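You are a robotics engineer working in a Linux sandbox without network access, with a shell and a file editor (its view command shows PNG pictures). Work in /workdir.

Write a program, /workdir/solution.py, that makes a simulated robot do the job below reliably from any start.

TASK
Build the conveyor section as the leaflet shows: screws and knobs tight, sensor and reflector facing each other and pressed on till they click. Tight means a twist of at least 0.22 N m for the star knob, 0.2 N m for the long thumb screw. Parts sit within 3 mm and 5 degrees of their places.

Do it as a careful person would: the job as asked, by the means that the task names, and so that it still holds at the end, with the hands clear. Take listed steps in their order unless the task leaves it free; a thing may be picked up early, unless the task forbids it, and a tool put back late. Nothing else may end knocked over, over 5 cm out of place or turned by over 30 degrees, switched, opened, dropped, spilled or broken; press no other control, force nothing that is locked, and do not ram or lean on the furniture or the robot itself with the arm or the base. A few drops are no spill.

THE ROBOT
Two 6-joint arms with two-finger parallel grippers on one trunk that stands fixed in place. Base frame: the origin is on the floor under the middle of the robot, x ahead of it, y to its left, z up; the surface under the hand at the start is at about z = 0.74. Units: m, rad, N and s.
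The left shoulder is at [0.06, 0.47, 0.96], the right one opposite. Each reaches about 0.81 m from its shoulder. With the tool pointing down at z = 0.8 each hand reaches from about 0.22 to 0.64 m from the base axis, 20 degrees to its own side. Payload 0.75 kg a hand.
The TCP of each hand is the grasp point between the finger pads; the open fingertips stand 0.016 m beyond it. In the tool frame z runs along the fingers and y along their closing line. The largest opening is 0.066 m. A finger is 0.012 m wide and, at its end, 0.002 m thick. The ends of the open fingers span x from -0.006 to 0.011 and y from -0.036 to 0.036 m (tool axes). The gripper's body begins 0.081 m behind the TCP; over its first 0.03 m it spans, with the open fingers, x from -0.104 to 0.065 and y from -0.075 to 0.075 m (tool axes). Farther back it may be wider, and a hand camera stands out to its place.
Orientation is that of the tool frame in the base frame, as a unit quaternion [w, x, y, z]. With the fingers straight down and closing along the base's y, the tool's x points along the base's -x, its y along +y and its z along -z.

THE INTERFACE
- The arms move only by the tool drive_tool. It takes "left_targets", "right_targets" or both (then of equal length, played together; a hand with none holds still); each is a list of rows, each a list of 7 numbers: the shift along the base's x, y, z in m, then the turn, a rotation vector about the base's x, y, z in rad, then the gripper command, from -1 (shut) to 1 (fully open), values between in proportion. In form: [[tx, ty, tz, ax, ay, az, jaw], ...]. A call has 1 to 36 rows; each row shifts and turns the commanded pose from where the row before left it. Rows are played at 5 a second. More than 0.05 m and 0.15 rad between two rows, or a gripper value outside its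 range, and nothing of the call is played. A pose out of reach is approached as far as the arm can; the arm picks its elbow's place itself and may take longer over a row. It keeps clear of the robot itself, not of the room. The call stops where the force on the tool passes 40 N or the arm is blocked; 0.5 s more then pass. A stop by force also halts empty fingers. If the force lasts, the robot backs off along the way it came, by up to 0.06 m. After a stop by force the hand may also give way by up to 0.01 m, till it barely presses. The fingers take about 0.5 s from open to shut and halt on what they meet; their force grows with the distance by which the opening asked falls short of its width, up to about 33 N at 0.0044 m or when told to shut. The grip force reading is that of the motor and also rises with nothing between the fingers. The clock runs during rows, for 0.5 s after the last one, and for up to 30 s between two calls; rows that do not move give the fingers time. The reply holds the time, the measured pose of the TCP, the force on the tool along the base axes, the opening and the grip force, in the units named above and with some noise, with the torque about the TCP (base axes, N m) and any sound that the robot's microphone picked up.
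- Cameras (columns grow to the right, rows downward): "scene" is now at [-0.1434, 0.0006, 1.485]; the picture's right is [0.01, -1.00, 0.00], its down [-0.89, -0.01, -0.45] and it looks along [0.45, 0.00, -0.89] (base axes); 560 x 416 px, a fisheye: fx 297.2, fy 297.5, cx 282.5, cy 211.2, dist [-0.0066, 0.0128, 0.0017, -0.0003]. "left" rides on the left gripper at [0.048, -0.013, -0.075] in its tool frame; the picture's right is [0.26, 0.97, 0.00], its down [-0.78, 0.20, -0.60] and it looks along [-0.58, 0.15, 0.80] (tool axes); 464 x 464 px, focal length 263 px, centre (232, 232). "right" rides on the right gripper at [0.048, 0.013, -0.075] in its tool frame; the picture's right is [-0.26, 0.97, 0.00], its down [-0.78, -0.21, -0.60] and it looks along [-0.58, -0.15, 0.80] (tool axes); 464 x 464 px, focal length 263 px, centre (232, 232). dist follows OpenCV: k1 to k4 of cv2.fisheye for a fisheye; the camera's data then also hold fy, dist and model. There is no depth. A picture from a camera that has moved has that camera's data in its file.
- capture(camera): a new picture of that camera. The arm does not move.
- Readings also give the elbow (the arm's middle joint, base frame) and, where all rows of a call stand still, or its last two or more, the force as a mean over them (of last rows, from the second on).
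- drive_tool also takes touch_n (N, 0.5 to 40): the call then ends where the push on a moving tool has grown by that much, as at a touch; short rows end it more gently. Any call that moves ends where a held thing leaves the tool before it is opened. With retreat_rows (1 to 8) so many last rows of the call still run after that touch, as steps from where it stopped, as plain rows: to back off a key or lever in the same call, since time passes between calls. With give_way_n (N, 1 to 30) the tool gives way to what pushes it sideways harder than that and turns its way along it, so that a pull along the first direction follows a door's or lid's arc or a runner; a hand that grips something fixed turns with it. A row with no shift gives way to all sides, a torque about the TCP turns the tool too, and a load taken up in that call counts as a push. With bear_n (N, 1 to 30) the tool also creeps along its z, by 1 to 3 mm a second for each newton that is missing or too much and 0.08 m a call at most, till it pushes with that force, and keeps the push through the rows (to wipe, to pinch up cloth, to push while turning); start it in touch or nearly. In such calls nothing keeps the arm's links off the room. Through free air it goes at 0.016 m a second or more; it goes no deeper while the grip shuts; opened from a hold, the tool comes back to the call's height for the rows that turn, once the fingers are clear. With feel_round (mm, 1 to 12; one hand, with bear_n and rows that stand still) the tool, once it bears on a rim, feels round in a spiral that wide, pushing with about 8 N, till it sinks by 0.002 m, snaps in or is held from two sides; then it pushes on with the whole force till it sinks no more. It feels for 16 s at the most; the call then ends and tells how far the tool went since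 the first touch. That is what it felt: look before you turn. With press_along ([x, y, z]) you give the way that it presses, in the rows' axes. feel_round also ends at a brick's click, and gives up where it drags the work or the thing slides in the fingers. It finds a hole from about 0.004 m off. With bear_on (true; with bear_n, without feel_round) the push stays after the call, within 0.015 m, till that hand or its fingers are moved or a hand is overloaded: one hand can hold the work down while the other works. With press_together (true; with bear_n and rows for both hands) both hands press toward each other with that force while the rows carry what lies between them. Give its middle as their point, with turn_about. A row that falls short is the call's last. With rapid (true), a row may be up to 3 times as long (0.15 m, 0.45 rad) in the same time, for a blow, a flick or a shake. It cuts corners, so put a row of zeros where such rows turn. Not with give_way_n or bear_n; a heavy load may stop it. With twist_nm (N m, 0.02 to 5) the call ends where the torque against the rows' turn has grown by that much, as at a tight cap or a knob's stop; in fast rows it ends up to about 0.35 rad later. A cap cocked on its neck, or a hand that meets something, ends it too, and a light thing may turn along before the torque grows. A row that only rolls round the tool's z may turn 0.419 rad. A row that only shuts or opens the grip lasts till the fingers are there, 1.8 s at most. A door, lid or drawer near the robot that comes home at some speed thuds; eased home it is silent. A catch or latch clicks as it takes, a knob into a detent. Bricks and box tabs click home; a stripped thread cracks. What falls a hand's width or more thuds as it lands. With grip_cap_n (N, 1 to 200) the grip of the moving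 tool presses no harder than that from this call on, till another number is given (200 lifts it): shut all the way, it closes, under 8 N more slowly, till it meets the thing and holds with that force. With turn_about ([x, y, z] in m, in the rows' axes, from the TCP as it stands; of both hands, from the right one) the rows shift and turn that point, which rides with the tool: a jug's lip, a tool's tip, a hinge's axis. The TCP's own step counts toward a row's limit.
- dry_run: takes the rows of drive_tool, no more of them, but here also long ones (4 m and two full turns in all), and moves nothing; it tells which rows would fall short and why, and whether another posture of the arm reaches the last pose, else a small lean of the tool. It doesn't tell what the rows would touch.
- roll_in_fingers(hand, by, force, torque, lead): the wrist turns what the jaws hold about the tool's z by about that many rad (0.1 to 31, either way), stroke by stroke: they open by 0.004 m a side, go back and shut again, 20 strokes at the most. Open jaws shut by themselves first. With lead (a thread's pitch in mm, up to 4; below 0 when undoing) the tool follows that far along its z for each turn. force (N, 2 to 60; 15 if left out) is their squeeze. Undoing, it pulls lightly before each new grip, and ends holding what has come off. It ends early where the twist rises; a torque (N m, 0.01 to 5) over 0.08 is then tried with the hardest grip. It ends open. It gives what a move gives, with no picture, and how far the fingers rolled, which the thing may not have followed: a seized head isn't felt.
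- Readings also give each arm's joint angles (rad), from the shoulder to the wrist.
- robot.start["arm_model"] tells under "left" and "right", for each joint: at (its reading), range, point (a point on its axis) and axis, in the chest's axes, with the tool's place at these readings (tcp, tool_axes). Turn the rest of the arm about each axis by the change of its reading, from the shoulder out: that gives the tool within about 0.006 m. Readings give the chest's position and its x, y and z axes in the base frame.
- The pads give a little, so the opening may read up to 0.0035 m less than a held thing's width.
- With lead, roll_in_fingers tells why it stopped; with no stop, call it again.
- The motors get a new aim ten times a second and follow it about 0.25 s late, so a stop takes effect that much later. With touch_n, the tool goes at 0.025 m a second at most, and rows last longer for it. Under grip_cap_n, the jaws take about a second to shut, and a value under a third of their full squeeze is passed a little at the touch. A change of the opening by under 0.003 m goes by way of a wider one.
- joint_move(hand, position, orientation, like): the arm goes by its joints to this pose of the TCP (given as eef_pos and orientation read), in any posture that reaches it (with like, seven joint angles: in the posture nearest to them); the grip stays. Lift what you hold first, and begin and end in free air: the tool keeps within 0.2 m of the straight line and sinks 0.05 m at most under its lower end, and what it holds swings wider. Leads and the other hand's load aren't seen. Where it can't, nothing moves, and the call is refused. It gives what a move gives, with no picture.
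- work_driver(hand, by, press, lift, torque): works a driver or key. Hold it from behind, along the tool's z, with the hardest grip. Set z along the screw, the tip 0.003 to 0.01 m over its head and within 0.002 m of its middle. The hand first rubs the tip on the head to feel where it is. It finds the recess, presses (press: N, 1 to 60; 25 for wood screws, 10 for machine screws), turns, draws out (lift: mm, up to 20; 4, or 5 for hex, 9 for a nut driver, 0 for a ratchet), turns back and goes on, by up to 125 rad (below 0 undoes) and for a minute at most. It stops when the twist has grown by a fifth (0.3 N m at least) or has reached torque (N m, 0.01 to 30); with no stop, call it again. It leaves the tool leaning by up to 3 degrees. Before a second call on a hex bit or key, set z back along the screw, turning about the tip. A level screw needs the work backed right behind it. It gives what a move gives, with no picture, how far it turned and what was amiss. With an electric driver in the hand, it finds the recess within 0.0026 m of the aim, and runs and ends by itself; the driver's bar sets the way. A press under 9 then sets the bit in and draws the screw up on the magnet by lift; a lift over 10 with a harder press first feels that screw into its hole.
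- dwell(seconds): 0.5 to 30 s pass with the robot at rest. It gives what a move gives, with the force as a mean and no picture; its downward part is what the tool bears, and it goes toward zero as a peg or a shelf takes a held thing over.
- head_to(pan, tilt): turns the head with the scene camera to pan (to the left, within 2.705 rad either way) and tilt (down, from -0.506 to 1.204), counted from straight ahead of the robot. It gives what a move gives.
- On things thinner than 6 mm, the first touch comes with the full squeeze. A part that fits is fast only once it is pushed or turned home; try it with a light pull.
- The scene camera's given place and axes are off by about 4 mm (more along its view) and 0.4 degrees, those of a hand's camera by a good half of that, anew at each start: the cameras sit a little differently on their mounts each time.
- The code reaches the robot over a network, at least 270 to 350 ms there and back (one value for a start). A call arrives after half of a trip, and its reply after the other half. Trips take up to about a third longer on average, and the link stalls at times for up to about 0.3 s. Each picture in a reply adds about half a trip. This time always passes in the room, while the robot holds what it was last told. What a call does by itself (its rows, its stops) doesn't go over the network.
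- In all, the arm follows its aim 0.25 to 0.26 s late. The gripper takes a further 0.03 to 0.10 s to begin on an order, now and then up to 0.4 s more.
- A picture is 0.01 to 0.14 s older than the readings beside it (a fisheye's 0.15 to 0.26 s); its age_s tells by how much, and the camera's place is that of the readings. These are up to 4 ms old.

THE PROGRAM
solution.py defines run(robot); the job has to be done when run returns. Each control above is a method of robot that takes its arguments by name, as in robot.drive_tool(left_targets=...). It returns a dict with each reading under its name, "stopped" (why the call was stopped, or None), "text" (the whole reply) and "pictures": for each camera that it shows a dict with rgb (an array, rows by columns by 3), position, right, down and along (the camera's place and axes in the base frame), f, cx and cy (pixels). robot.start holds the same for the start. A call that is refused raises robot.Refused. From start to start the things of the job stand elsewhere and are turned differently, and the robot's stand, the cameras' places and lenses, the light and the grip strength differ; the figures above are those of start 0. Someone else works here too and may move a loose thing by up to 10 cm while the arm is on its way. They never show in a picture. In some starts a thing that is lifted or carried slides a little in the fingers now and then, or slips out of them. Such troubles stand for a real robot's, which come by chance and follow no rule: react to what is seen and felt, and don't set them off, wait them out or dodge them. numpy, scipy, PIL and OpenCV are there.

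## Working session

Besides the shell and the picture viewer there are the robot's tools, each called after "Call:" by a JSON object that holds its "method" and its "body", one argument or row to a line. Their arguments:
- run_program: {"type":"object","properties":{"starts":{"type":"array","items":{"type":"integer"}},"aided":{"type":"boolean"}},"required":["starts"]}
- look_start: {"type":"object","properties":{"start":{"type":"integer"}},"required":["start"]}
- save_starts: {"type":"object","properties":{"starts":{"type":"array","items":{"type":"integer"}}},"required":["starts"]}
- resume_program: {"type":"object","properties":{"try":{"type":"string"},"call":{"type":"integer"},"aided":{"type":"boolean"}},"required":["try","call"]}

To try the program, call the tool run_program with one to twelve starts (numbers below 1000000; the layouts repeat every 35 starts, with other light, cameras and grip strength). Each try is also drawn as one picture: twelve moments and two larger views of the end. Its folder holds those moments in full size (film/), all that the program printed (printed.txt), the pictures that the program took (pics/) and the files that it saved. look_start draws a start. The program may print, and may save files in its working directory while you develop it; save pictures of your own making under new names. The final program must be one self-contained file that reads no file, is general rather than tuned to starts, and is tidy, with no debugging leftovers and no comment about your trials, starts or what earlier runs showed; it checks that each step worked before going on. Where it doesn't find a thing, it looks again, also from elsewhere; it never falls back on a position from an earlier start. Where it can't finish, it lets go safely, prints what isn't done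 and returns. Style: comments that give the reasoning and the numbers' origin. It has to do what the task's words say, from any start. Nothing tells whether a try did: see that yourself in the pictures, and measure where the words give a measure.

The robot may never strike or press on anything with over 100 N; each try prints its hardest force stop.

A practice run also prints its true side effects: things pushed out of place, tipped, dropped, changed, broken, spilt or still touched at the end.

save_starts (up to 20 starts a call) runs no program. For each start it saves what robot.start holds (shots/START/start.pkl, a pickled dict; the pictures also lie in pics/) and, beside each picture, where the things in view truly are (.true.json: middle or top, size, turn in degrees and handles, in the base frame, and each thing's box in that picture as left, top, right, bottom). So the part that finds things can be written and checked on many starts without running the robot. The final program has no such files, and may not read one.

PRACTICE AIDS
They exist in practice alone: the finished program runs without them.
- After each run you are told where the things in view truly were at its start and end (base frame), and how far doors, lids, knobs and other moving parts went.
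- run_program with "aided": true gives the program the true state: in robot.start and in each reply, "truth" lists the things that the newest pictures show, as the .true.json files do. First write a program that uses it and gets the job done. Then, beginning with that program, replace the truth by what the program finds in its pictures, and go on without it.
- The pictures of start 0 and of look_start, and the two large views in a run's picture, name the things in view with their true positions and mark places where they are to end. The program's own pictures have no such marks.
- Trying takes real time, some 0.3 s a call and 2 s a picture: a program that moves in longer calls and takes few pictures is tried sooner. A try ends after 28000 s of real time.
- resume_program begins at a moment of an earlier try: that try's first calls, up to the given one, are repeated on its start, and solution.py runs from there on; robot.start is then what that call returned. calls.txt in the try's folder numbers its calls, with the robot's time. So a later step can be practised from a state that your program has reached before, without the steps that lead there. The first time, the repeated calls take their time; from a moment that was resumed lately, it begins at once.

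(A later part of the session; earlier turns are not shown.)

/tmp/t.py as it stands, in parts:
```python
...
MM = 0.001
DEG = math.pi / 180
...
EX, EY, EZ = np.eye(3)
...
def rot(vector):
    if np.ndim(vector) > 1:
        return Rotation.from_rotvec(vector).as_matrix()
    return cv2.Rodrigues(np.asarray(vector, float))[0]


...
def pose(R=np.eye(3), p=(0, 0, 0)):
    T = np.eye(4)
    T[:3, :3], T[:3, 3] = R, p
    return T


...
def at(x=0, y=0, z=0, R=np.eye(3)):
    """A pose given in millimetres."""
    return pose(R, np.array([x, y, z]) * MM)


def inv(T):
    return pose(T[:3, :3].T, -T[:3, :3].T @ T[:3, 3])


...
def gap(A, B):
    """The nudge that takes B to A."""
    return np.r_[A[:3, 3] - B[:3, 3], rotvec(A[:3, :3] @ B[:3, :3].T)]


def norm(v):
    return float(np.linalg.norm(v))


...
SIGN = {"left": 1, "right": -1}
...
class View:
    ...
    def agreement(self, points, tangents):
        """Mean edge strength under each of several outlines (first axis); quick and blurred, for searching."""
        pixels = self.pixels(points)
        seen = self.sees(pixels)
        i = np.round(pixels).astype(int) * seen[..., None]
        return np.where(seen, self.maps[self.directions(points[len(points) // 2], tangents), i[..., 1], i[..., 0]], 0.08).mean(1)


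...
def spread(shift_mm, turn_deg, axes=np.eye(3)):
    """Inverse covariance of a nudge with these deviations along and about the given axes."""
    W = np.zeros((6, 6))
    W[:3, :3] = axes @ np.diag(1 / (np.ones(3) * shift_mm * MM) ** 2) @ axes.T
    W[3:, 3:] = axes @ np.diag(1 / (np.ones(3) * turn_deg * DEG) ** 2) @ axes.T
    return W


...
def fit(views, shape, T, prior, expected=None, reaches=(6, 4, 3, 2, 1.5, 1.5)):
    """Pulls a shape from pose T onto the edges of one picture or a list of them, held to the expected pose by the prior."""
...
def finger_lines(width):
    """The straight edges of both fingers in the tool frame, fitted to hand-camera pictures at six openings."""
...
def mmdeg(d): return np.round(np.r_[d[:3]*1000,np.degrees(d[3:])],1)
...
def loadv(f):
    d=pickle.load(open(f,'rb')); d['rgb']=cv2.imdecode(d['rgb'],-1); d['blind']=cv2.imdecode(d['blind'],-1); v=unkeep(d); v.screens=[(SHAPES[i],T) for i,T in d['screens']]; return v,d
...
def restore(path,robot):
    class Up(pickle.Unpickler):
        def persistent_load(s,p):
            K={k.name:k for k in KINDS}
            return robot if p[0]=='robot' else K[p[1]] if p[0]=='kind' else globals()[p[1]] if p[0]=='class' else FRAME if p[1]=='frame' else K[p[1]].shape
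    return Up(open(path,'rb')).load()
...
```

View /workdir/dev/m.png

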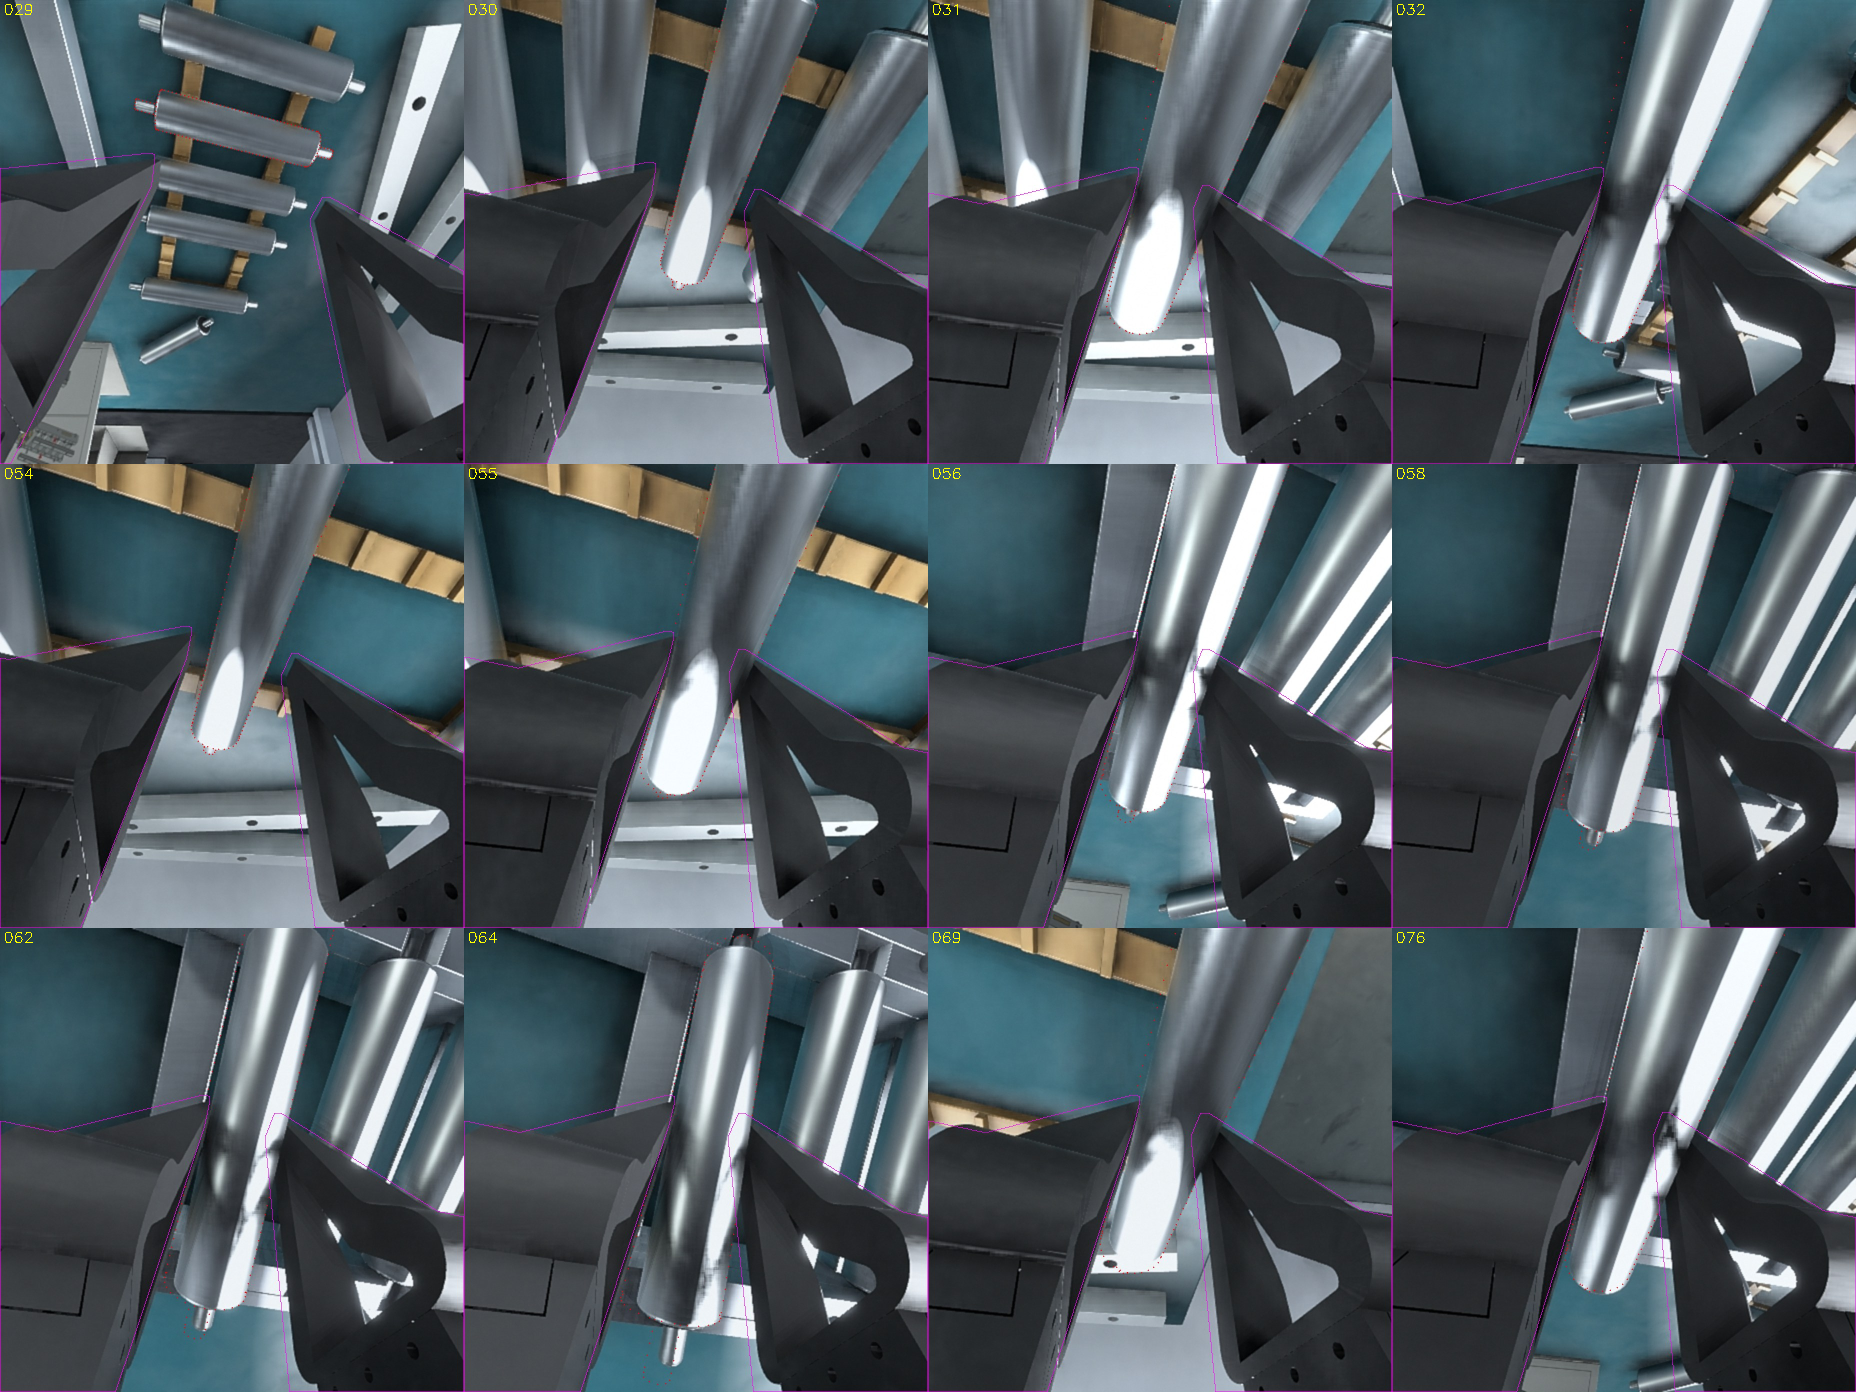

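```bash
cd /workdir && sed -n '1,/fitting the roller 1/p' runs/032_start1027/log.txt | cut -c1-170 | grep -v "merit\|guess\|stock"; cat > /tmp/x.py <<'EOF'
import sys,glob
class R: 
    start=None; Refused=Exception; n=0
for d in sorted(glob.glob('/workdir/runs/032_start*')):
    cks=sorted(glob.glob(d+'/ck*.pkl'),key=lambda s:int(s.split('ck')[-1][:-4]))
    for c in (cks[1],cks[2],cks[-1]):
        job=restore(c,R())
        print(d[-4:],c.split('/')[-1].ljust(10),*[(a.side[0],np.round(a.offset/DEG,1).tolist(),np.round((a.shoulder-a.told_shoulder)/MM).tolist(),mmdeg(gap(a.mount,a.told_mount))[:3].tolist(),round(a.mount_score,2),round(float(a.keenness),2)) for a in job.arms])
EOF
cat src/p*.py dev/dbg.py /tmp/x.py > /tmp/t.py; python3 /tmp/t.py
```

```text
== checkpoint 0 finding the parts t=0
  13.1 p1 scene frame scene score 0.50 n 936 [0. 0. 0. 0. 0. 0.]
  28.5 p2 frame left score 0.62 n 409 [-10.6  24.5 -18.3   2.4   5.3   3. ]
  32.7 p3 frame left score 0.63 n 703 [ 1.1  0.5 -0.6 -0.3  0.2  0.2]
  38.9 p4 frame left score 0.65 n 755 [-0.6 -1.3  1.  -0.5 -0.1 -0.2]
  42.3 p5 frame left score 0.68 n 699 [ 0.7  0.6 -0.2 -0.3  0.2 -0.1]
  53.0 p6 frame right score 0.76 n 698 [ 5.9 10.7 10.1 -1.6 -5.   5. ]
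  56.9 p7 frame right score 0.69 n 761 [-0.6  0.2 -0.9 -0.1  0.2  0.1]
  62.0 p8 frame right score 0.70 n 761 [-0.5  0.1 -0.3  0.   0.   0. ]
  65.4 p9 frame right score 0.67 n 740 [-0.1 -0.6 -0.6 -0.   0.   0. ]
== checkpoint 49 bringing the frame near t=150
   lead 69 left 19.4
   lead 67 left 18.8
   lead 65 left 18.3
   lead 64 left 17.8
   lead 62 left 17.6
   lead 62 left 17.5
   lead 51 left 14.6
   lead 48 left 14.0
   lead 46 left 13.4
   lead 42 left 12.8
pull 12.8 left [-0.02 -0.08  0.04] [0.59 0.14] to [0.41 0.23] -87 (np.float64(4.445589718936185), np.float64(-0.010857023068876481)) ['guide rail', 'guide rail']
 165.7 p19 guide rail left score 0.87 n 273 [ 0.3  0.5 -0.5 -0.1 -0.   0.2]
shift guide rail [0.47 0.67 0.74] 10 left 0.05 1
 180.9 p20 guide rail left score 0.86 n 186 [ 0.2 -3.  -0.1  0.1 -0.3  0.2]
  grip 21.7 of 22.0 [ 0.7 -0.4  0.8 -0.4 -0.3  0.1]
   slid? 0.62 0.66 165 [ 2.1  1.1 -3.  -0.1  1.  -0.7]
 191.0 p21 held guide rail left score 0.62 n 170 [ 1.2  0.2  0.2 -0.2  0.   0.7]
   slid? 0.56 0.69 163 [ 5.5  0.9 -2.3 -0.2  0.3 -0.4]
 198.4 p22 held guide rail left score 0.69 n 163 [-5.6  0.   2.3  0.2  0.3  0.4]
  set down [ 1.   1.8  1.8  0.4 -0.1 -0.1]
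 212.3 p23 guide rail left score 0.83 n 273 [ 0.5  0.7 -0.4 -0.1 -0.   0.1]
shift guide rail [0.47 0.74 0.74] 0 left 0.08 1
 226.8 p24 guide rail left score 0.82 n 187 [ 0.2 -3.  -0.   0.1 -0.2  0.2]
  grip 21.8 of 22.0 [-1.1  0.6 -0.5  0.3  0.3  0.1]
   slid? 0.61 0.66 165 [ 4.2  1.1 -2.8 -0.2  0.5 -0.5]
 236.9 p25 held guide rail left score 0.61 n 170 [ 1.3  0.3  0.2 -0.1 -0.   0.6]
   slid? 0.59 0.71 165 [ 5.2  1.  -3.  -0.2  0.4 -0.4]
 244.4 p26 held guide rail left score 0.71 n 165 [-5.1  1.   3.1  0.2  0.4  0.4]
  set down [-0.1 -0.5  1.   0.3  0.5 -0.1]
 258.7 p27 frame left score 0.63 n 404 [-0.7 -1.  -0.2 -0.1 -0.3 -0. ]
  pulled None [ 0.5  6.8  2.3  0.2 -0.3 -0.6] [ 26.4 -13.8  15.9]
 277.9 p28 frame left score 0.66 n 762 [ 1.9 -1.8 -1.  -0.4  0.1 -0.9]
  frame [0.41 0.24] -88.4 (np.float64(4.752954973723842), np.float64(-0.013184760000822915))
== checkpoint 115 fitting the roller 1 t=278
1016 ck57.pkl   ('l', [-0.2, 0.1, -0.4, -0.5, 1.0, -3.4], [2.0, 1.0, -2.0], [0.6, 1.3, 2.6], 0.9, 0.69) ('r', [1.2, 0.3, -0.4, -5.2, 1.7, 2.0], [2.0, 8.0, -1.0], [0.5, -0.1, 2.1], 0.81, 0.62)
1016 ck120.pkl  ('l', [-0.2, 0.1, -0.5, -0.5, 1.0, -3.2], [2.0, 1.0, -2.0], [0.6, 1.3, 2.6], 0.9, 0.69) ('r', [1.2, 0.3, -0.4, -5.2, 1.7, 2.0], [2.0, 9.0, -1.0], [0.5, -0.1, 2.1], 0.81, 0.62)
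1016 ck733.pkl  ('l', [-0.2, 0.1, -0.5, -0.5, 1.0, -2.9], [2.0, 2.0, -2.0], [0.6, 1.3, 2.6], 0.9, 0.69) ('r', [1.4, 0.4, -0.4, -5.3, 1.4, 2.5], [1.0, 7.0, -1.0], [0.5, -0.1, 2.1], 0.81, 0.62)
1017 ck47.pkl   ('l', [0.2, -0.1, -0.1, -1.1, -0.6, -0.7], [-3.0, 1.0, -1.0], [0.9, -1.7, 0.1], 0.9, 0.7) ('r', [-0.6, -0.2, -0.2, 2.4, 0.9, -0.5], [2.0, -2.0, -2.0], [1.1, 0.5, -0.7], 0.88, 0.76)
1017 ck105.pkl  ('l', [0.3, -0.1, -0.1, -1.1, -0.6, -0.6], [-3.0, 1.0, -1.0], [0.9, -1.7, 0.1], 0.9, 0.7) ('r', [-0.6, -0.2, -0.2, 2.4, 0.9, -0.5], [2.0, -1.0, -2.0], [1.1, 0.5, -0.7], 0.88, 0.76)
1017 ck844.pkl  ('l', [0.3, -0.2, -0.0, -1.1, -0.6, -0.5], [-3.0, 1.0, -2.0], [0.9, -1.7, 0.1], 0.9, 0.7) ('r', [-0.6, -0.3, 0.1, 2.4, 0.9, -0.4], [3.0, -1.0, -2.0], [1.1, 0.5, -0.7], 0.88, 0.76)
1018 ck47.pkl   ('l', [0.2, 0.1, -0.0, 1.9, -2.0, -1.4], [-8.0, -7.0, -3.0], [2.1, -0.8, -1.4], 0.81, 0.7) ('r', [-0.2, -0.2, 0.2, -0.6, -1.0, 0.9], [-4.0, 5.0, -3.0], [-0.5, -0.9, 1.4], 0.84, 0.68)
1018 ck98.pkl   ('l', [0.2, 0.1, -0.0, 1.9, -2.0, -1.4], [-8.0, -7.0, -3.0], [2.1, -0.8, -1.4], 0.81, 0.7) ('r', [-0.2, -0.2, 0.2, -0.6, -1.0, 0.9], [-4.0, 5.0, -3.0], [-0.5, -0.9, 1.4], 0.84, 0.68)
1018 ck901.pkl  ('l', [-0.3, 0.3, -0.0, 1.9, -2.1, -1.9], [-7.0, -3.0, -0.0], [2.1, -0.8, -1.4], 0.81, 0.7) ('r', [0.2, -0.4, 0.6, -0.6, -1.1, 1.3], [-1.0, 2.0, -4.0], [-0.5, -0.9, 1.4], 0.84, 0.68)
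1020 ck52.pkl   ('l', [-0.5, 0.1, 0.1, 1.9, -0.7, -1.0], [-2.0, -2.0, -1.0], [2.5, 1.8, -2.5], 0.89, 0.7) ('r', [0.2, -0.0, -0.4, -1.5, 0.2, 0.3], [-2.0, 3.0, -5.0], [0.3, 1.5, -0.0], 0.8, 0.63)
1020 ck163.pkl  ('l', [-0.5, 0.1, 0.1, 1.9, -0.7, -1.0], [-2.0, -2.0, -1.0], [2.5, 1.8, -2.5], 0.89, 0.7) ('r', [0.2, 0.2, -0.5, -1.6, 0.2, 0.4], [-3.0, 2.0, -3.0], [0.3, 1.5, -0.0], 0.8, 0.63)
1020 ck936.pkl  ('l', [-0.5, -0.2, 0.3, 1.9, -0.7, -0.9], [-1.0, -2.0, -2.0], [2.5, 1.8, -2.5], 0.89, 0.7) ('r', [0.4, 0.2, -0.1, -1.5, -0.2, 0.8], [-1.0, 1.0, -1.0], [0.3, 1.5, -0.0], 0.8, 0.63)
1021 ck51.pkl   ('l', [0.5, 0.0, -0.4, -4.5, 0.2, 0.5], [-1.0, 11.0, -0.0], [-1.3, 1.7, 1.7], 0.89, 0.73) ('r', [0.4, 0.2, -0.3, -0.5, -2.4, 0.6], [-11.0, -3.0, 0.0], [-3.0, -0.1, 1.6], 0.79, 0.73)
1021 ck118.pkl  ('l', [0.6, -0.0, -0.3, -4.4, 0.2, 0.7], [-1.0, 11.0, -0.0], [-1.3, 1.7, 1.7], 0.89, 0.73) ('r', [0.4, 0.2, -0.3, -0.5, -2.4, 0.6], [-11.0, -1.0, 0.0], [-3.0, -0.1, 1.6], 0.79, 0.73)
1021 ck934.pkl  ('l', [1.1, -0.3, -0.2, -4.4, 0.3, 1.3], [-2.0, 7.0, -1.0], [-1.3, 1.7, 1.7], 0.89, 0.73) ('r', [0.0, 0.5, -0.7, -0.5, -2.3, 0.3], [-13.0, 2.0, 1.0], [-3.0, -0.1, 1.6], 0.79, 0.73)
1022 ck49.pkl   ('l', [-0.6, 0.1, -0.1, 2.6, 2.0, 2.6], [8.0, -5.0, 0.0], [1.5, -2.9, -3.8], 0.9, 0.72) ('r', [0.5, 0.2, 0.1, -3.2, 0.8, 0.8], [4.0, 7.0, -0.0], [-2.8, -2.1, 4.3], 0.75, 0.65)
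1022 ck113.pkl  ('l', [-0.4, 0.2, -0.3, 2.6, 2.0, 2.9], [7.0, -6.0, -0.0], [1.5, -2.9, -3.8], 0.9, 0.72) ('r', [0.4, 0.2, 0.1, -3.2, 0.8, 0.8], [4.0, 8.0, -0.0], [-2.8, -2.1, 4.3], 0.75, 0.65)
1022 ck861.pkl  ('l', [-0.4, 0.1, -0.1, 2.7, 1.9, 3.0], [7.0, -6.0, -1.0], [1.5, -2.9, -3.8], 0.9, 0.72) ('r', [0.3, 0.2, 0.1, -3.2, 0.8, 0.8], [4.0, 9.0, -0.0], [-2.8, -2.1, 4.3], 0.75, 0.65)
1024 ck47.pkl   ('l', [0.3, -0.0, 0.0, -1.2, -1.0, -0.4], [-4.0, 1.0, -0.0], [0.5, -2.7, -2.8], 0.84, 0.74) ('r', [-0.2, -0.2, -0.1, 1.3, 3.8, 1.3], [12.0, -2.0, -4.0], [2.1, 2.1, -3.4], 0.85, 0.66)
1024 ck113.pkl  ('l', [0.4, 0.1, -0.2, -1.2, -1.0, -0.4], [-6.0, 2.0, -0.0], [0.5, -2.7, -2.8], 0.84, 0.74) ('r', [-0.0, -0.2, -0.1, 1.3, 3.8, 1.2], [13.0, -2.0, -4.0], [2.1, 2.1, -3.4], 0.85, 0.66)
1024 ck827.pkl  ('l', [0.6, 0.2, -0.2, -1.2, -1.0, -0.4], [-6.0, 1.0, 0.0], [0.5, -2.7, -2.8], 0.84, 0.74) ('r', [-0.3, 0.0, -0.1, 1.5, 3.7, 0.8], [12.0, -1.0, -1.0], [2.1, 2.1, -3.4], 0.85, 0.66)
1026 ck87.pkl   ('l', [0.4, 0.3, -0.4, -0.8, 3.4, 2.4], [10.0, 1.0, -2.0], [-2.0, 1.4, -1.4], 0.87, 0.7) ('r', [-0.2, 0.0, -0.8, 0.8, 0.0, -3.7], [-7.0, -1.0, -0.0], [2.1, -0.2, 2.1], 0.69, 0.73)
1026 ck164.pkl  ('l', [0.4, 0.3, -0.4, -0.8, 3.3, 2.3], [10.0, 1.0, -2.0], [-2.0, 1.4, -1.4], 0.87, 0.7) ('r', [-0.2, 0.1, -0.9, 0.8, 0.0, -3.7], [-7.0, -2.0, 0.0], [2.1, -0.2, 2.1], 0.69, 0.73)
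1026 ck1226.pkl ('l', [0.3, 0.3, -0.5, -0.8, 3.3, 2.6], [10.0, 1.0, -2.0], [-2.0, 1.4, -1.4], 0.87, 0.7) ('r', [0.0, 0.4, -0.9, 0.7, -0.1, -3.1], [-7.0, -3.0, 4.0], [2.1, -0.2, 2.1], 0.69, 0.73)
1027 ck49.pkl   ('l', [0.0, 0.2, -0.5, 0.7, -5.6, 2.7], [-25.0, -1.0, 3.0], [-0.2, -2.0, 3.7], 0.63, 0.64) ('r', [-0.8, -0.3, 0.4, 2.7, 1.7, 4.5], [8.0, -1.0, -0.0], [0.9, -0.2, -1.0], 0.88, 0.71)
1027 ck115.pkl  ('l', [-0.2, 0.4, -0.4, 0.6, -5.7, 2.3], [-24.0, 1.0, 6.0], [-0.2, -2.0, 3.7], 0.63, 0.64) ('r', [-0.7, -0.3, 0.4, 2.7, 1.7, 4.5], [8.0, -2.0, -0.0], [0.9, -0.2, -1.0], 0.88, 0.71)
1027 ck278.pkl  ('l', [-0.3, 0.4, -0.2, 0.8, -5.7, 2.1], [-23.0, 1.0, 6.0], [-0.2, -2.0, 3.7], 0.63, 0.64) ('r', [-0.6, -0.3, 0.4, 2.7, 1.7, 4.5], [9.0, -3.0, -0.0], [0.9, -0.2, -1.0], 0.88, 0.71)
1028 ck55.pkl   ('l', [0.3, 0.0, -0.0, 0.2, -0.1, -2.0], [3.0, -3.0, -1.0], [-3.4, 1.5, 0.1], 0.88, 0.74) ('r', [0.8, 0.3, 0.2, -4.5, -0.1, -1.4], [0.0, 4.0, 1.0], [-1.7, -1.0, 3.1], 0.81, 0.7)
1028 ck112.pkl  ('l', [0.2, 0.2, -0.1, 0.1, -0.1, -2.2], [3.0, -2.0, -0.0], [-3.4, 1.5, 0.1], 0.88, 0.74) ('r', [0.9, 0.3, 0.2, -4.5, -0.1, -1.4], [0.0, 4.0, 1.0], [-1.7, -1.0, 3.1], 0.81, 0.7)
1028 ck940.pkl  ('l', [0.0, 0.2, -0.1, 0.1, -0.2, -2.3], [3.0, -1.0, 0.0], [-3.4, 1.5, 0.1], 0.88, 0.74) ('r', [1.0, 0.1, 0.4, -4.5, -0.2, -1.2], [1.0, 3.0, 1.0], [-1.7, -1.0, 3.1], 0.81, 0.7)
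1029 ck51.pkl   ('l', [0.4, 0.1, -0.4, -1.1, 1.1, -0.1], [1.0, 2.0, -1.0], [0.1, 0.8, -2.5], 0.89, 0.71) ('r', [-0.3, -0.2, -0.1, 1.0, 1.4, -1.9], [4.0, -1.0, -2.0], [-2.3, -0.7, 2.5], 0.79, 0.7)
1029 ck116.pkl  ('l', [0.4, 0.1, -0.4, -1.1, 1.1, -0.1], [1.0, 2.0, -1.0], [0.1, 0.8, -2.5], 0.89, 0.71) ('r', [-0.3, -0.2, -0.1, 1.0, 1.4, -1.9], [4.0, -1.0, -2.0], [-2.3, -0.7, 2.5], 0.79, 0.7)
1029 ck798.pkl  ('l', [0.5, 0.0, -0.3, -1.1, 1.1, -0.0], [1.0, 1.0, -1.0], [0.1, 0.8, -2.5], 0.89, 0.71) ('r', [-0.4, -0.2, 0.0, 1.1, 1.3, -2.0], [4.0, -0.0, -2.0], [-2.3, -0.7, 2.5], 0.79, 0.7)
1030 ck49.pkl   ('l', [1.2, -0.4, 0.1, -5.0, -0.7, 0.9], [-2.0, 6.0, -1.0], [2.3, -1.4, -4.5], 0.82, 0.61) ('r', [-0.4, -0.1, -0.1, 1.4, 0.3, 2.1], [-0.0, 0.0, -2.0], [0.6, -0.1, 2.4], 0.83, 0.75)
1030 ck109.pkl  ('l', [1.3, -0.3, 0.0, -5.0, -0.7, 1.0], [-3.0, 6.0, -0.0], [2.3, -1.4, -4.5], 0.82, 0.61) ('r', [-0.4, -0.1, -0.1, 1.4, 0.3, 2.1], [-0.0, 1.0, -2.0], [0.6, -0.1, 2.4], 0.83, 0.75)
1030 ck579.pkl  ('l', [1.4, -0.3, 0.1, -5.0, -0.7, 1.3], [-3.0, 5.0, 0.0], [2.3, -1.4, -4.5], 0.82, 0.61) ('r', [-0.5, 0.0, -0.0, 1.3, 0.2, 2.2], [-1.0, 1.0, -1.0], [0.6, -0.1, 2.4], 0.83, 0.75)
```

```bash
cd /workdir && cat > /tmp/x.py <<'EOF'
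import sys,glob
def mount_fit(view,side,reach=7):
    m=SIGN[side]
    told=at(47.7, -12.67 * m, -75.25, rot(EZ * (90 - 14.866 * m) * DEG) @ rot(EX * -36.664 * DEG))
    lines=finger_lines(view.width); view.blind=np.zeros_like(view.blind); view.T=told; view.screens=[]
    grid=np.arange(-reach,reach+.1,0.75)*MM
    slides=np.array([(x,y,z) for x in grid for y in grid for z in grid[::2]*1.3])
    sc=view.agreement(lines.points+slides[:,None],lines.tangents)
    eye=told[:3,3]; lines.points=lines.points-eye; out=[]
    for k in range(5):
        best=slides[np.argmax(sc)]; s0=sc.max(); sc[np.linalg.norm(slides-best,axis=1)<2.5*MM]=-1
        f=fit(view,lines,pose(p=eye+best),spread(2.5,0.2),pose(p=eye),(5,3,2,1.5,1.0,1.0))
        M=inv(f.T@pose(p=-eye))@told
        out.append((round(f.score,2),mmdeg(gap(M,told)).tolist()))
    return max(out)
for run,side in (('1027','left'),('1026','right'),('1022','right'),('1030','left')):
    n=0
    for f in sorted(glob.glob('/workdir/runs/032_start%s/v/*.pkl'%run)):
        v,d=loadv(f)
        if getattr(v,'side',None)==side and n<10 and (n<5 or v.width<0.06):
            n+=1; print(run,f[-7:-4],d['what'],'%.0f'%(v.width/MM),mount_fit(v,side))
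EOF
cat src/p*.py dev/dbg.py /tmp/x.py > /tmp/t.py; python3 /tmp/t.py
```

```text
1027 002 frame 66 (0.84, [2.2, -4.6, -1.7, 0.0, 0.1, -0.0])
1027 003 frame 66 (0.76, [2.2, -4.6, -1.8, 0.0, 0.0, -0.1])
1027 004 frame 66 (0.88, [2.2, -4.5, -1.7, 0.0, 0.1, -0.0])
1027 005 frame 66 (0.83, [2.2, -4.6, -1.7, 0.0, 0.0, -0.0])
1027 010 stock 66 (0.87, [2.3, -4.6, -1.7, 0.1, 0.0, -0.1])
1027 020 guide rail 34 (0.77, [2.3, -4.6, -2.0, 0.1, 0.1, -0.1])
1027 021 held guide rail 22 (0.63, [2.6, -4.7, -2.5, -0.0, 0.0, 0.0])
1027 022 held guide rail 22 (0.65, [1.2, -3.7, 1.3, -0.0, 0.0, 0.1])
1027 024 guide rail 34 (0.7, [2.5, -4.6, -2.6, 0.1, 0.0, -0.0])
1027 025 held guide rail 22 (0.56, [2.3, -4.5, -1.9, 0.0, 0.0, 0.0])
1026 006 frame 66 (0.89, [4.8, 2.3, -3.6, 0.0, 0.0, -0.0])
1026 007 frame 66 (0.85, [4.8, 2.3, -3.9, 0.1, 0.0, -0.1])
1026 008 frame 66 (0.81, [4.8, 2.6, -3.7, 0.1, 0.0, 0.0])
1026 009 frame 66 (0.79, [4.9, 2.3, -3.6, 0.1, -0.0, -0.0])
1026 012 stock 66 (0.73, [4.8, 2.5, -3.7, 0.1, 0.0, 0.0])
1026 044 frame 40 (0.87, [4.7, 2.3, -3.7, 0.1, 0.1, 0.0])
1026 101 end stop 24 (0.84, [4.1, 2.2, -2.5, 0.1, 0.1, 0.0])
1026 102 held end stop 12 (0.79, [3.8, 2.1, -1.5, 0.0, 0.0, -0.0])
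1026 103 held end stop 12 (0.71, [3.5, 1.8, -0.5, -0.0, -0.0, 0.0])
1026 104 frame 12 (0.71, [3.5, 1.8, -0.5, -0.0, -0.0, 0.0])
1022 006 frame 66 (0.67, [-2.7, -2.0, 4.4, -0.0, -0.0, -0.1])
1022 007 frame 66 (0.75, [-2.8, -2.1, 4.3, 0.0, 0.1, -0.1])
1022 008 frame 66 (0.76, [-2.9, -1.9, 4.8, -0.0, 0.0, -0.0])
1022 009 frame 66 (0.66, [-2.8, -1.9, 4.5, 0.0, -0.0, 0.0])
1022 012 stock 66 (0.91, [-2.9, -2.0, 4.8, 0.0, 0.0, -0.1])
1022 084 end stop 24 (0.91, [-2.6, -1.8, 3.8, -0.0, 0.1, 0.0])
1022 085 held end stop 12 (0.75, [-2.0, -1.6, 2.6, 0.1, 0.0, -0.0])
1022 086 held end stop 12 (0.74, [-1.4, -1.5, 0.7, -0.0, -0.0, 0.0])
1022 099 thumb screw 37 (0.92, [-2.9, -1.8, 4.7, 0.0, 0.0, 0.1])
1022 100 held thumb screw 24 (0.84, [-3.1, -1.8, 5.1, 0.0, 0.1, 0.1])
1030 002 frame 66 (0.79, [2.3, -1.5, -4.7, -0.1, -0.0, 0.0])
1030 003 frame 66 (0.79, [2.3, -1.5, -4.7, -0.1, 0.0, -0.0])
1030 004 frame 66 (0.83, [2.3, -1.4, -4.7, -0.1, -0.0, -0.0])
1030 005 frame 66 (0.79, [2.3, -1.5, -4.6, -0.1, -0.1, -0.0])
1030 010 stock 66 (0.81, [2.3, -1.5, -4.5, -0.0, -0.1, -0.1])
1030 020 guide rail 34 (0.63, [2.2, -1.5, -4.8, 0.1, 0.0, -0.1])
1030 021 held guide rail 22 (0.53, [0.4, -0.3, 0.3, -0.1, -0.0, 0.1])
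1030 022 held guide rail 22 (0.72, [0.4, -0.3, -0.0, -0.1, 0.0, 0.1])
1030 024 guide rail 34 (0.89, [2.1, -1.3, -4.3, -0.0, 0.0, -0.0])
1030 025 held guide rail 22 (0.73, [-0.2, -0.0, 2.0, -0.1, 0.0, 0.1])
```

```bash
cd /workdir && awk '/^#6(8[0-9]|9[0-9]) |^#7(0[0-9]|1[0-5]) /{p=1} /^#716 /{p=0} p' runs/032_start1016/replies.txt | grep "^#\|out of reach\|right_joint\|right_eef\|stopped\|left the\|heard" | cut -c1-220 | head -150
```

```text
#680 drive_tool {'right_targets': 1}
right_eef_pos: [0.3082, 0.0632, 0.8876]
right_joint angles: [1.103, 1.121, 0.0, 0.284, 0.098, 1.756, -3.061]
#682 drive_tool {'right_targets': 27}
right_eef_pos: [0.3454, 0.0137, 0.9552]
right_joint angles: [1.005, 0.75, 0.0, 0.771, 0.089, 1.55, -0.009]
#684 drive_tool {'right_targets': 28}
right_eef_pos: [0.3058, 0.0644, 0.8867]
right_joint angles: [1.107, 1.133, 0.0, 0.264, 0.098, 1.768, -3.06]
#686 drive_tool {'right_targets': 1}
right_eef_pos: [0.3053, 0.0636, 0.8825]
right_joint angles: [1.107, 1.138, 0.0, 0.267, 0.099, 1.768, -3.061]
#687 drive_tool {'right_targets': 1}
right_eef_pos: [0.306, 0.0646, 0.887]
right_joint angles: [1.107, 1.122, 0.0, 0.283, 0.099, 1.754, -3.063]
#689 drive_tool {'right_targets': 1}
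right_eef_pos: [0.3074, 0.0652, 0.8858]
right_joint angles: [1.105, 1.126, 0.0, 0.279, 0.098, 1.751, -3.063]
#690 drive_tool {'right_targets': 1}
right_eef_pos: [0.3078, 0.0654, 0.8876]
right_joint angles: [1.105, 1.126, 0.0, 0.274, 0.098, 1.752, -3.063]
right hand out of reach, approached as far as the arm can: row 1 (row 1: joint 2, 6 at its end (1 is at the shoulder); short by 0.004 m and 0.017 rad)
#691 drive_tool {'right_targets': 7}
right_eef_pos: [0.3084, 0.0654, 0.8854]
right_joint angles: [1.105, 1.121, 0.0, 0.293, 0.094, 1.74, -3.061]
right hand out of reach, approached as far as the arm can: row 1 (row 1: joint 2, 6 at its end (1 is at the shoulder); short by 0.013 m and 0.035 rad)
#692 joint_move {'hand': 'right', 'position': [0.31042144694229074, 0.06718374418744885, 0.8869269142815552], 'orientation': [np.float64(-0.040580574022477306), np.float64(0.8649761493852564), np.float64(0.49957029009686
right_eef_pos: [0.309, 0.0673, 0.8881]
right_joint angles: [1.105, 1.121, 0.0, 0.283, 0.096, 1.737, -3.067]
#693 joint_move {'hand': 'right', 'position': [0.3110447771247845, 0.06911822354202746, 0.8896881725020703], 'orientation': [np.float64(-0.0446993330498601), np.float64(0.8633049795125591), np.float64(0.5023127751694968)
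right_eef_pos: [0.309, 0.0675, 0.8859]
right_joint angles: [1.105, 1.121, 0.0, 0.29, 0.096, 1.73, -3.068]
#694 drive_tool {'right_targets': 3}
right_eef_pos: [0.3087, 0.066, 0.8861]
right_joint angles: [1.105, 1.115, 0.0, 0.3, 0.094, 1.731, -3.068]
#695 joint_move {'hand': 'right', 'position': [0.3107572678501739, 0.06785440717483293, 0.8876564702744123], 'orientation': [np.float64(-0.04191047980647608), np.float64(0.8632834817231221), np.float64(0.5024942392576839
right_eef_pos: [0.3089, 0.0665, 0.8737]
right_joint angles: [1.105, 1.122, 0.0, 0.328, 0.094, 1.703, -3.067]
#697 drive_tool {'right_targets': 1}
right_eef_pos: [0.3096, 0.0679, 0.8756]
right_joint angles: [1.105, 1.122, 0.0, 0.319, 0.094, 1.703, -3.068]
#698 drive_tool {'right_targets': 1}
right_eef_pos: [0.311, 0.0698, 0.888]
right_joint angles: [1.105, 1.126, 0.0, 0.274, 0.094, 1.728, -3.068]
#699 drive_tool {'right_targets': 6}
right_eef_pos: [0.3067, 0.0618, 0.9201]
right_joint angles: [1.105, 1.072, 0.0, 0.272, 0.093, 1.787, -3.067]
#701 drive_tool {'right_targets': 1}
right_eef_pos: [0.3068, 0.0609, 0.9]
right_joint angles: [1.105, 1.077, 0.0, 0.328, 0.089, 1.751, -3.067]
#702 drive_tool {'right_targets': 36}
right_eef_pos: [0.3126, 0.0565, 0.8984]
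right_joint angles: [1.093, 1.058, 0.0, 0.374, 0.091, 1.73, -3.044]
right hand out of reach, approached as far as the arm can: row 1 (row 1: joint 2, 3, 6 at its end (1 is at the shoulder); short by 0.014 m and 0.07 rad)
#703 joint_move {'hand': 'right', 'position': [0.31454098113163576, 0.05805968460543652, 0.8997179439943035], 'orientation': [np.float64(-0.03661463962347283), np.float64(0.8727716254685192), np.float64(0.485999570497144
right_eef_pos: [0.3124, 0.0557, 0.8866]
right_joint angles: [1.093, 1.065, 0.0, 0.396, 0.091, 1.71, -3.049]
#704 joint_move {'hand': 'right', 'position': [0.3143720625185077, 0.05735139243347463, 0.8879181097415941], 'orientation': [np.float64(-0.03323329967292082), np.float64(0.8721449706829879), np.float64(0.4870216213601557
right_eef_pos: [0.3115, 0.0545, 0.8642]
right_joint angles: [1.093, 1.084, 0.0, 0.435, 0.091, 1.677, -3.058]
#705 drive_tool {'right_targets': 1}
right_eef_pos: [0.3119, 0.0546, 0.8753]
right_joint angles: [1.093, 1.075, 0.0, 0.417, 0.091, 1.696, -3.058]
#706 drive_tool {'right_targets': 6}
right_eef_pos: [0.311, 0.0515, 0.9089]
right_joint angles: [1.093, 1.1, 0.0, 0.253, 0.089, 1.833, -3.063]
#707 joint_move {'hand': 'right', 'position': [0.31295222197584427, 0.05321135169474303, 0.9101681261480228], 'orientation': [np.float64(-0.02898873415156901), np.float64(0.8661156156117478), np.float64(0.497685043858015
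right_eef_pos: [0.3104, 0.0511, 0.8885]
right_joint angles: [1.093, 1.073, 0.0, 0.375, 0.089, 1.752, -3.067]
#708 drive_tool {'right_targets': 36}
right_eef_pos: [0.311, 0.0502, 0.8984]
right_joint angles: [1.091, 1.077, 0.0, 0.337, 0.089, 1.784, -3.068]
right hand out of reach, approached as far as the arm can: row 1 (row 1: joint 2, 3, 6 at its end (1 is at the shoulder); short by 0.02 m and 0.105 rad)
#709 joint_move {'hand': 'right', 'position': [0.3129599649775149, 0.05187794090311759, 0.8995874944945871], 'orientation': [np.float64(-0.02611593885513111), np.float64(0.8662122500979066), np.float64(0.4972824915486949
right_eef_pos: [0.3107, 0.0493, 0.8871]
right_joint angles: [1.091, 1.091, 0.0, 0.347, 0.089, 1.777, -3.07]
#711 drive_tool {'right_targets': 1}
right_eef_pos: [0.3109, 0.0497, 0.8903]
right_joint angles: [1.091, 1.091, 0.0, 0.337, 0.089, 1.782, -3.07]
right hand out of reach, approached as far as the arm can: row 1 (row 1: joint 2, 3, 6 at its end (1 is at the shoulder); short by 0.012 m and 0.017 rad)
#712 drive_tool {'right_targets': 1}
right_eef_pos: [0.3102, 0.0492, 0.8795]
right_joint angles: [1.091, 1.094, 0.0, 0.367, 0.091, 1.761, -3.07]
#713 drive_tool {'right_targets': 6}
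right_eef_pos: [0.3103, 0.0491, 0.8797]
right_joint angles: [1.091, 1.093, 0.0, 0.367, 0.091, 1.761, -3.07]
right hand out of reach, approached as far as the arm can: row 1 (row 1: joint 2, 3, 6 at its end (1 is at the shoulder); short by 0.013 m and 0.017 rad)
#715 drive_tool {'right_targets': 1}
right_eef_pos: [0.3106, 0.0505, 0.8761]
right_joint angles: [1.091, 1.114, 0.0, 0.339, 0.093, 1.768, -3.07]
```

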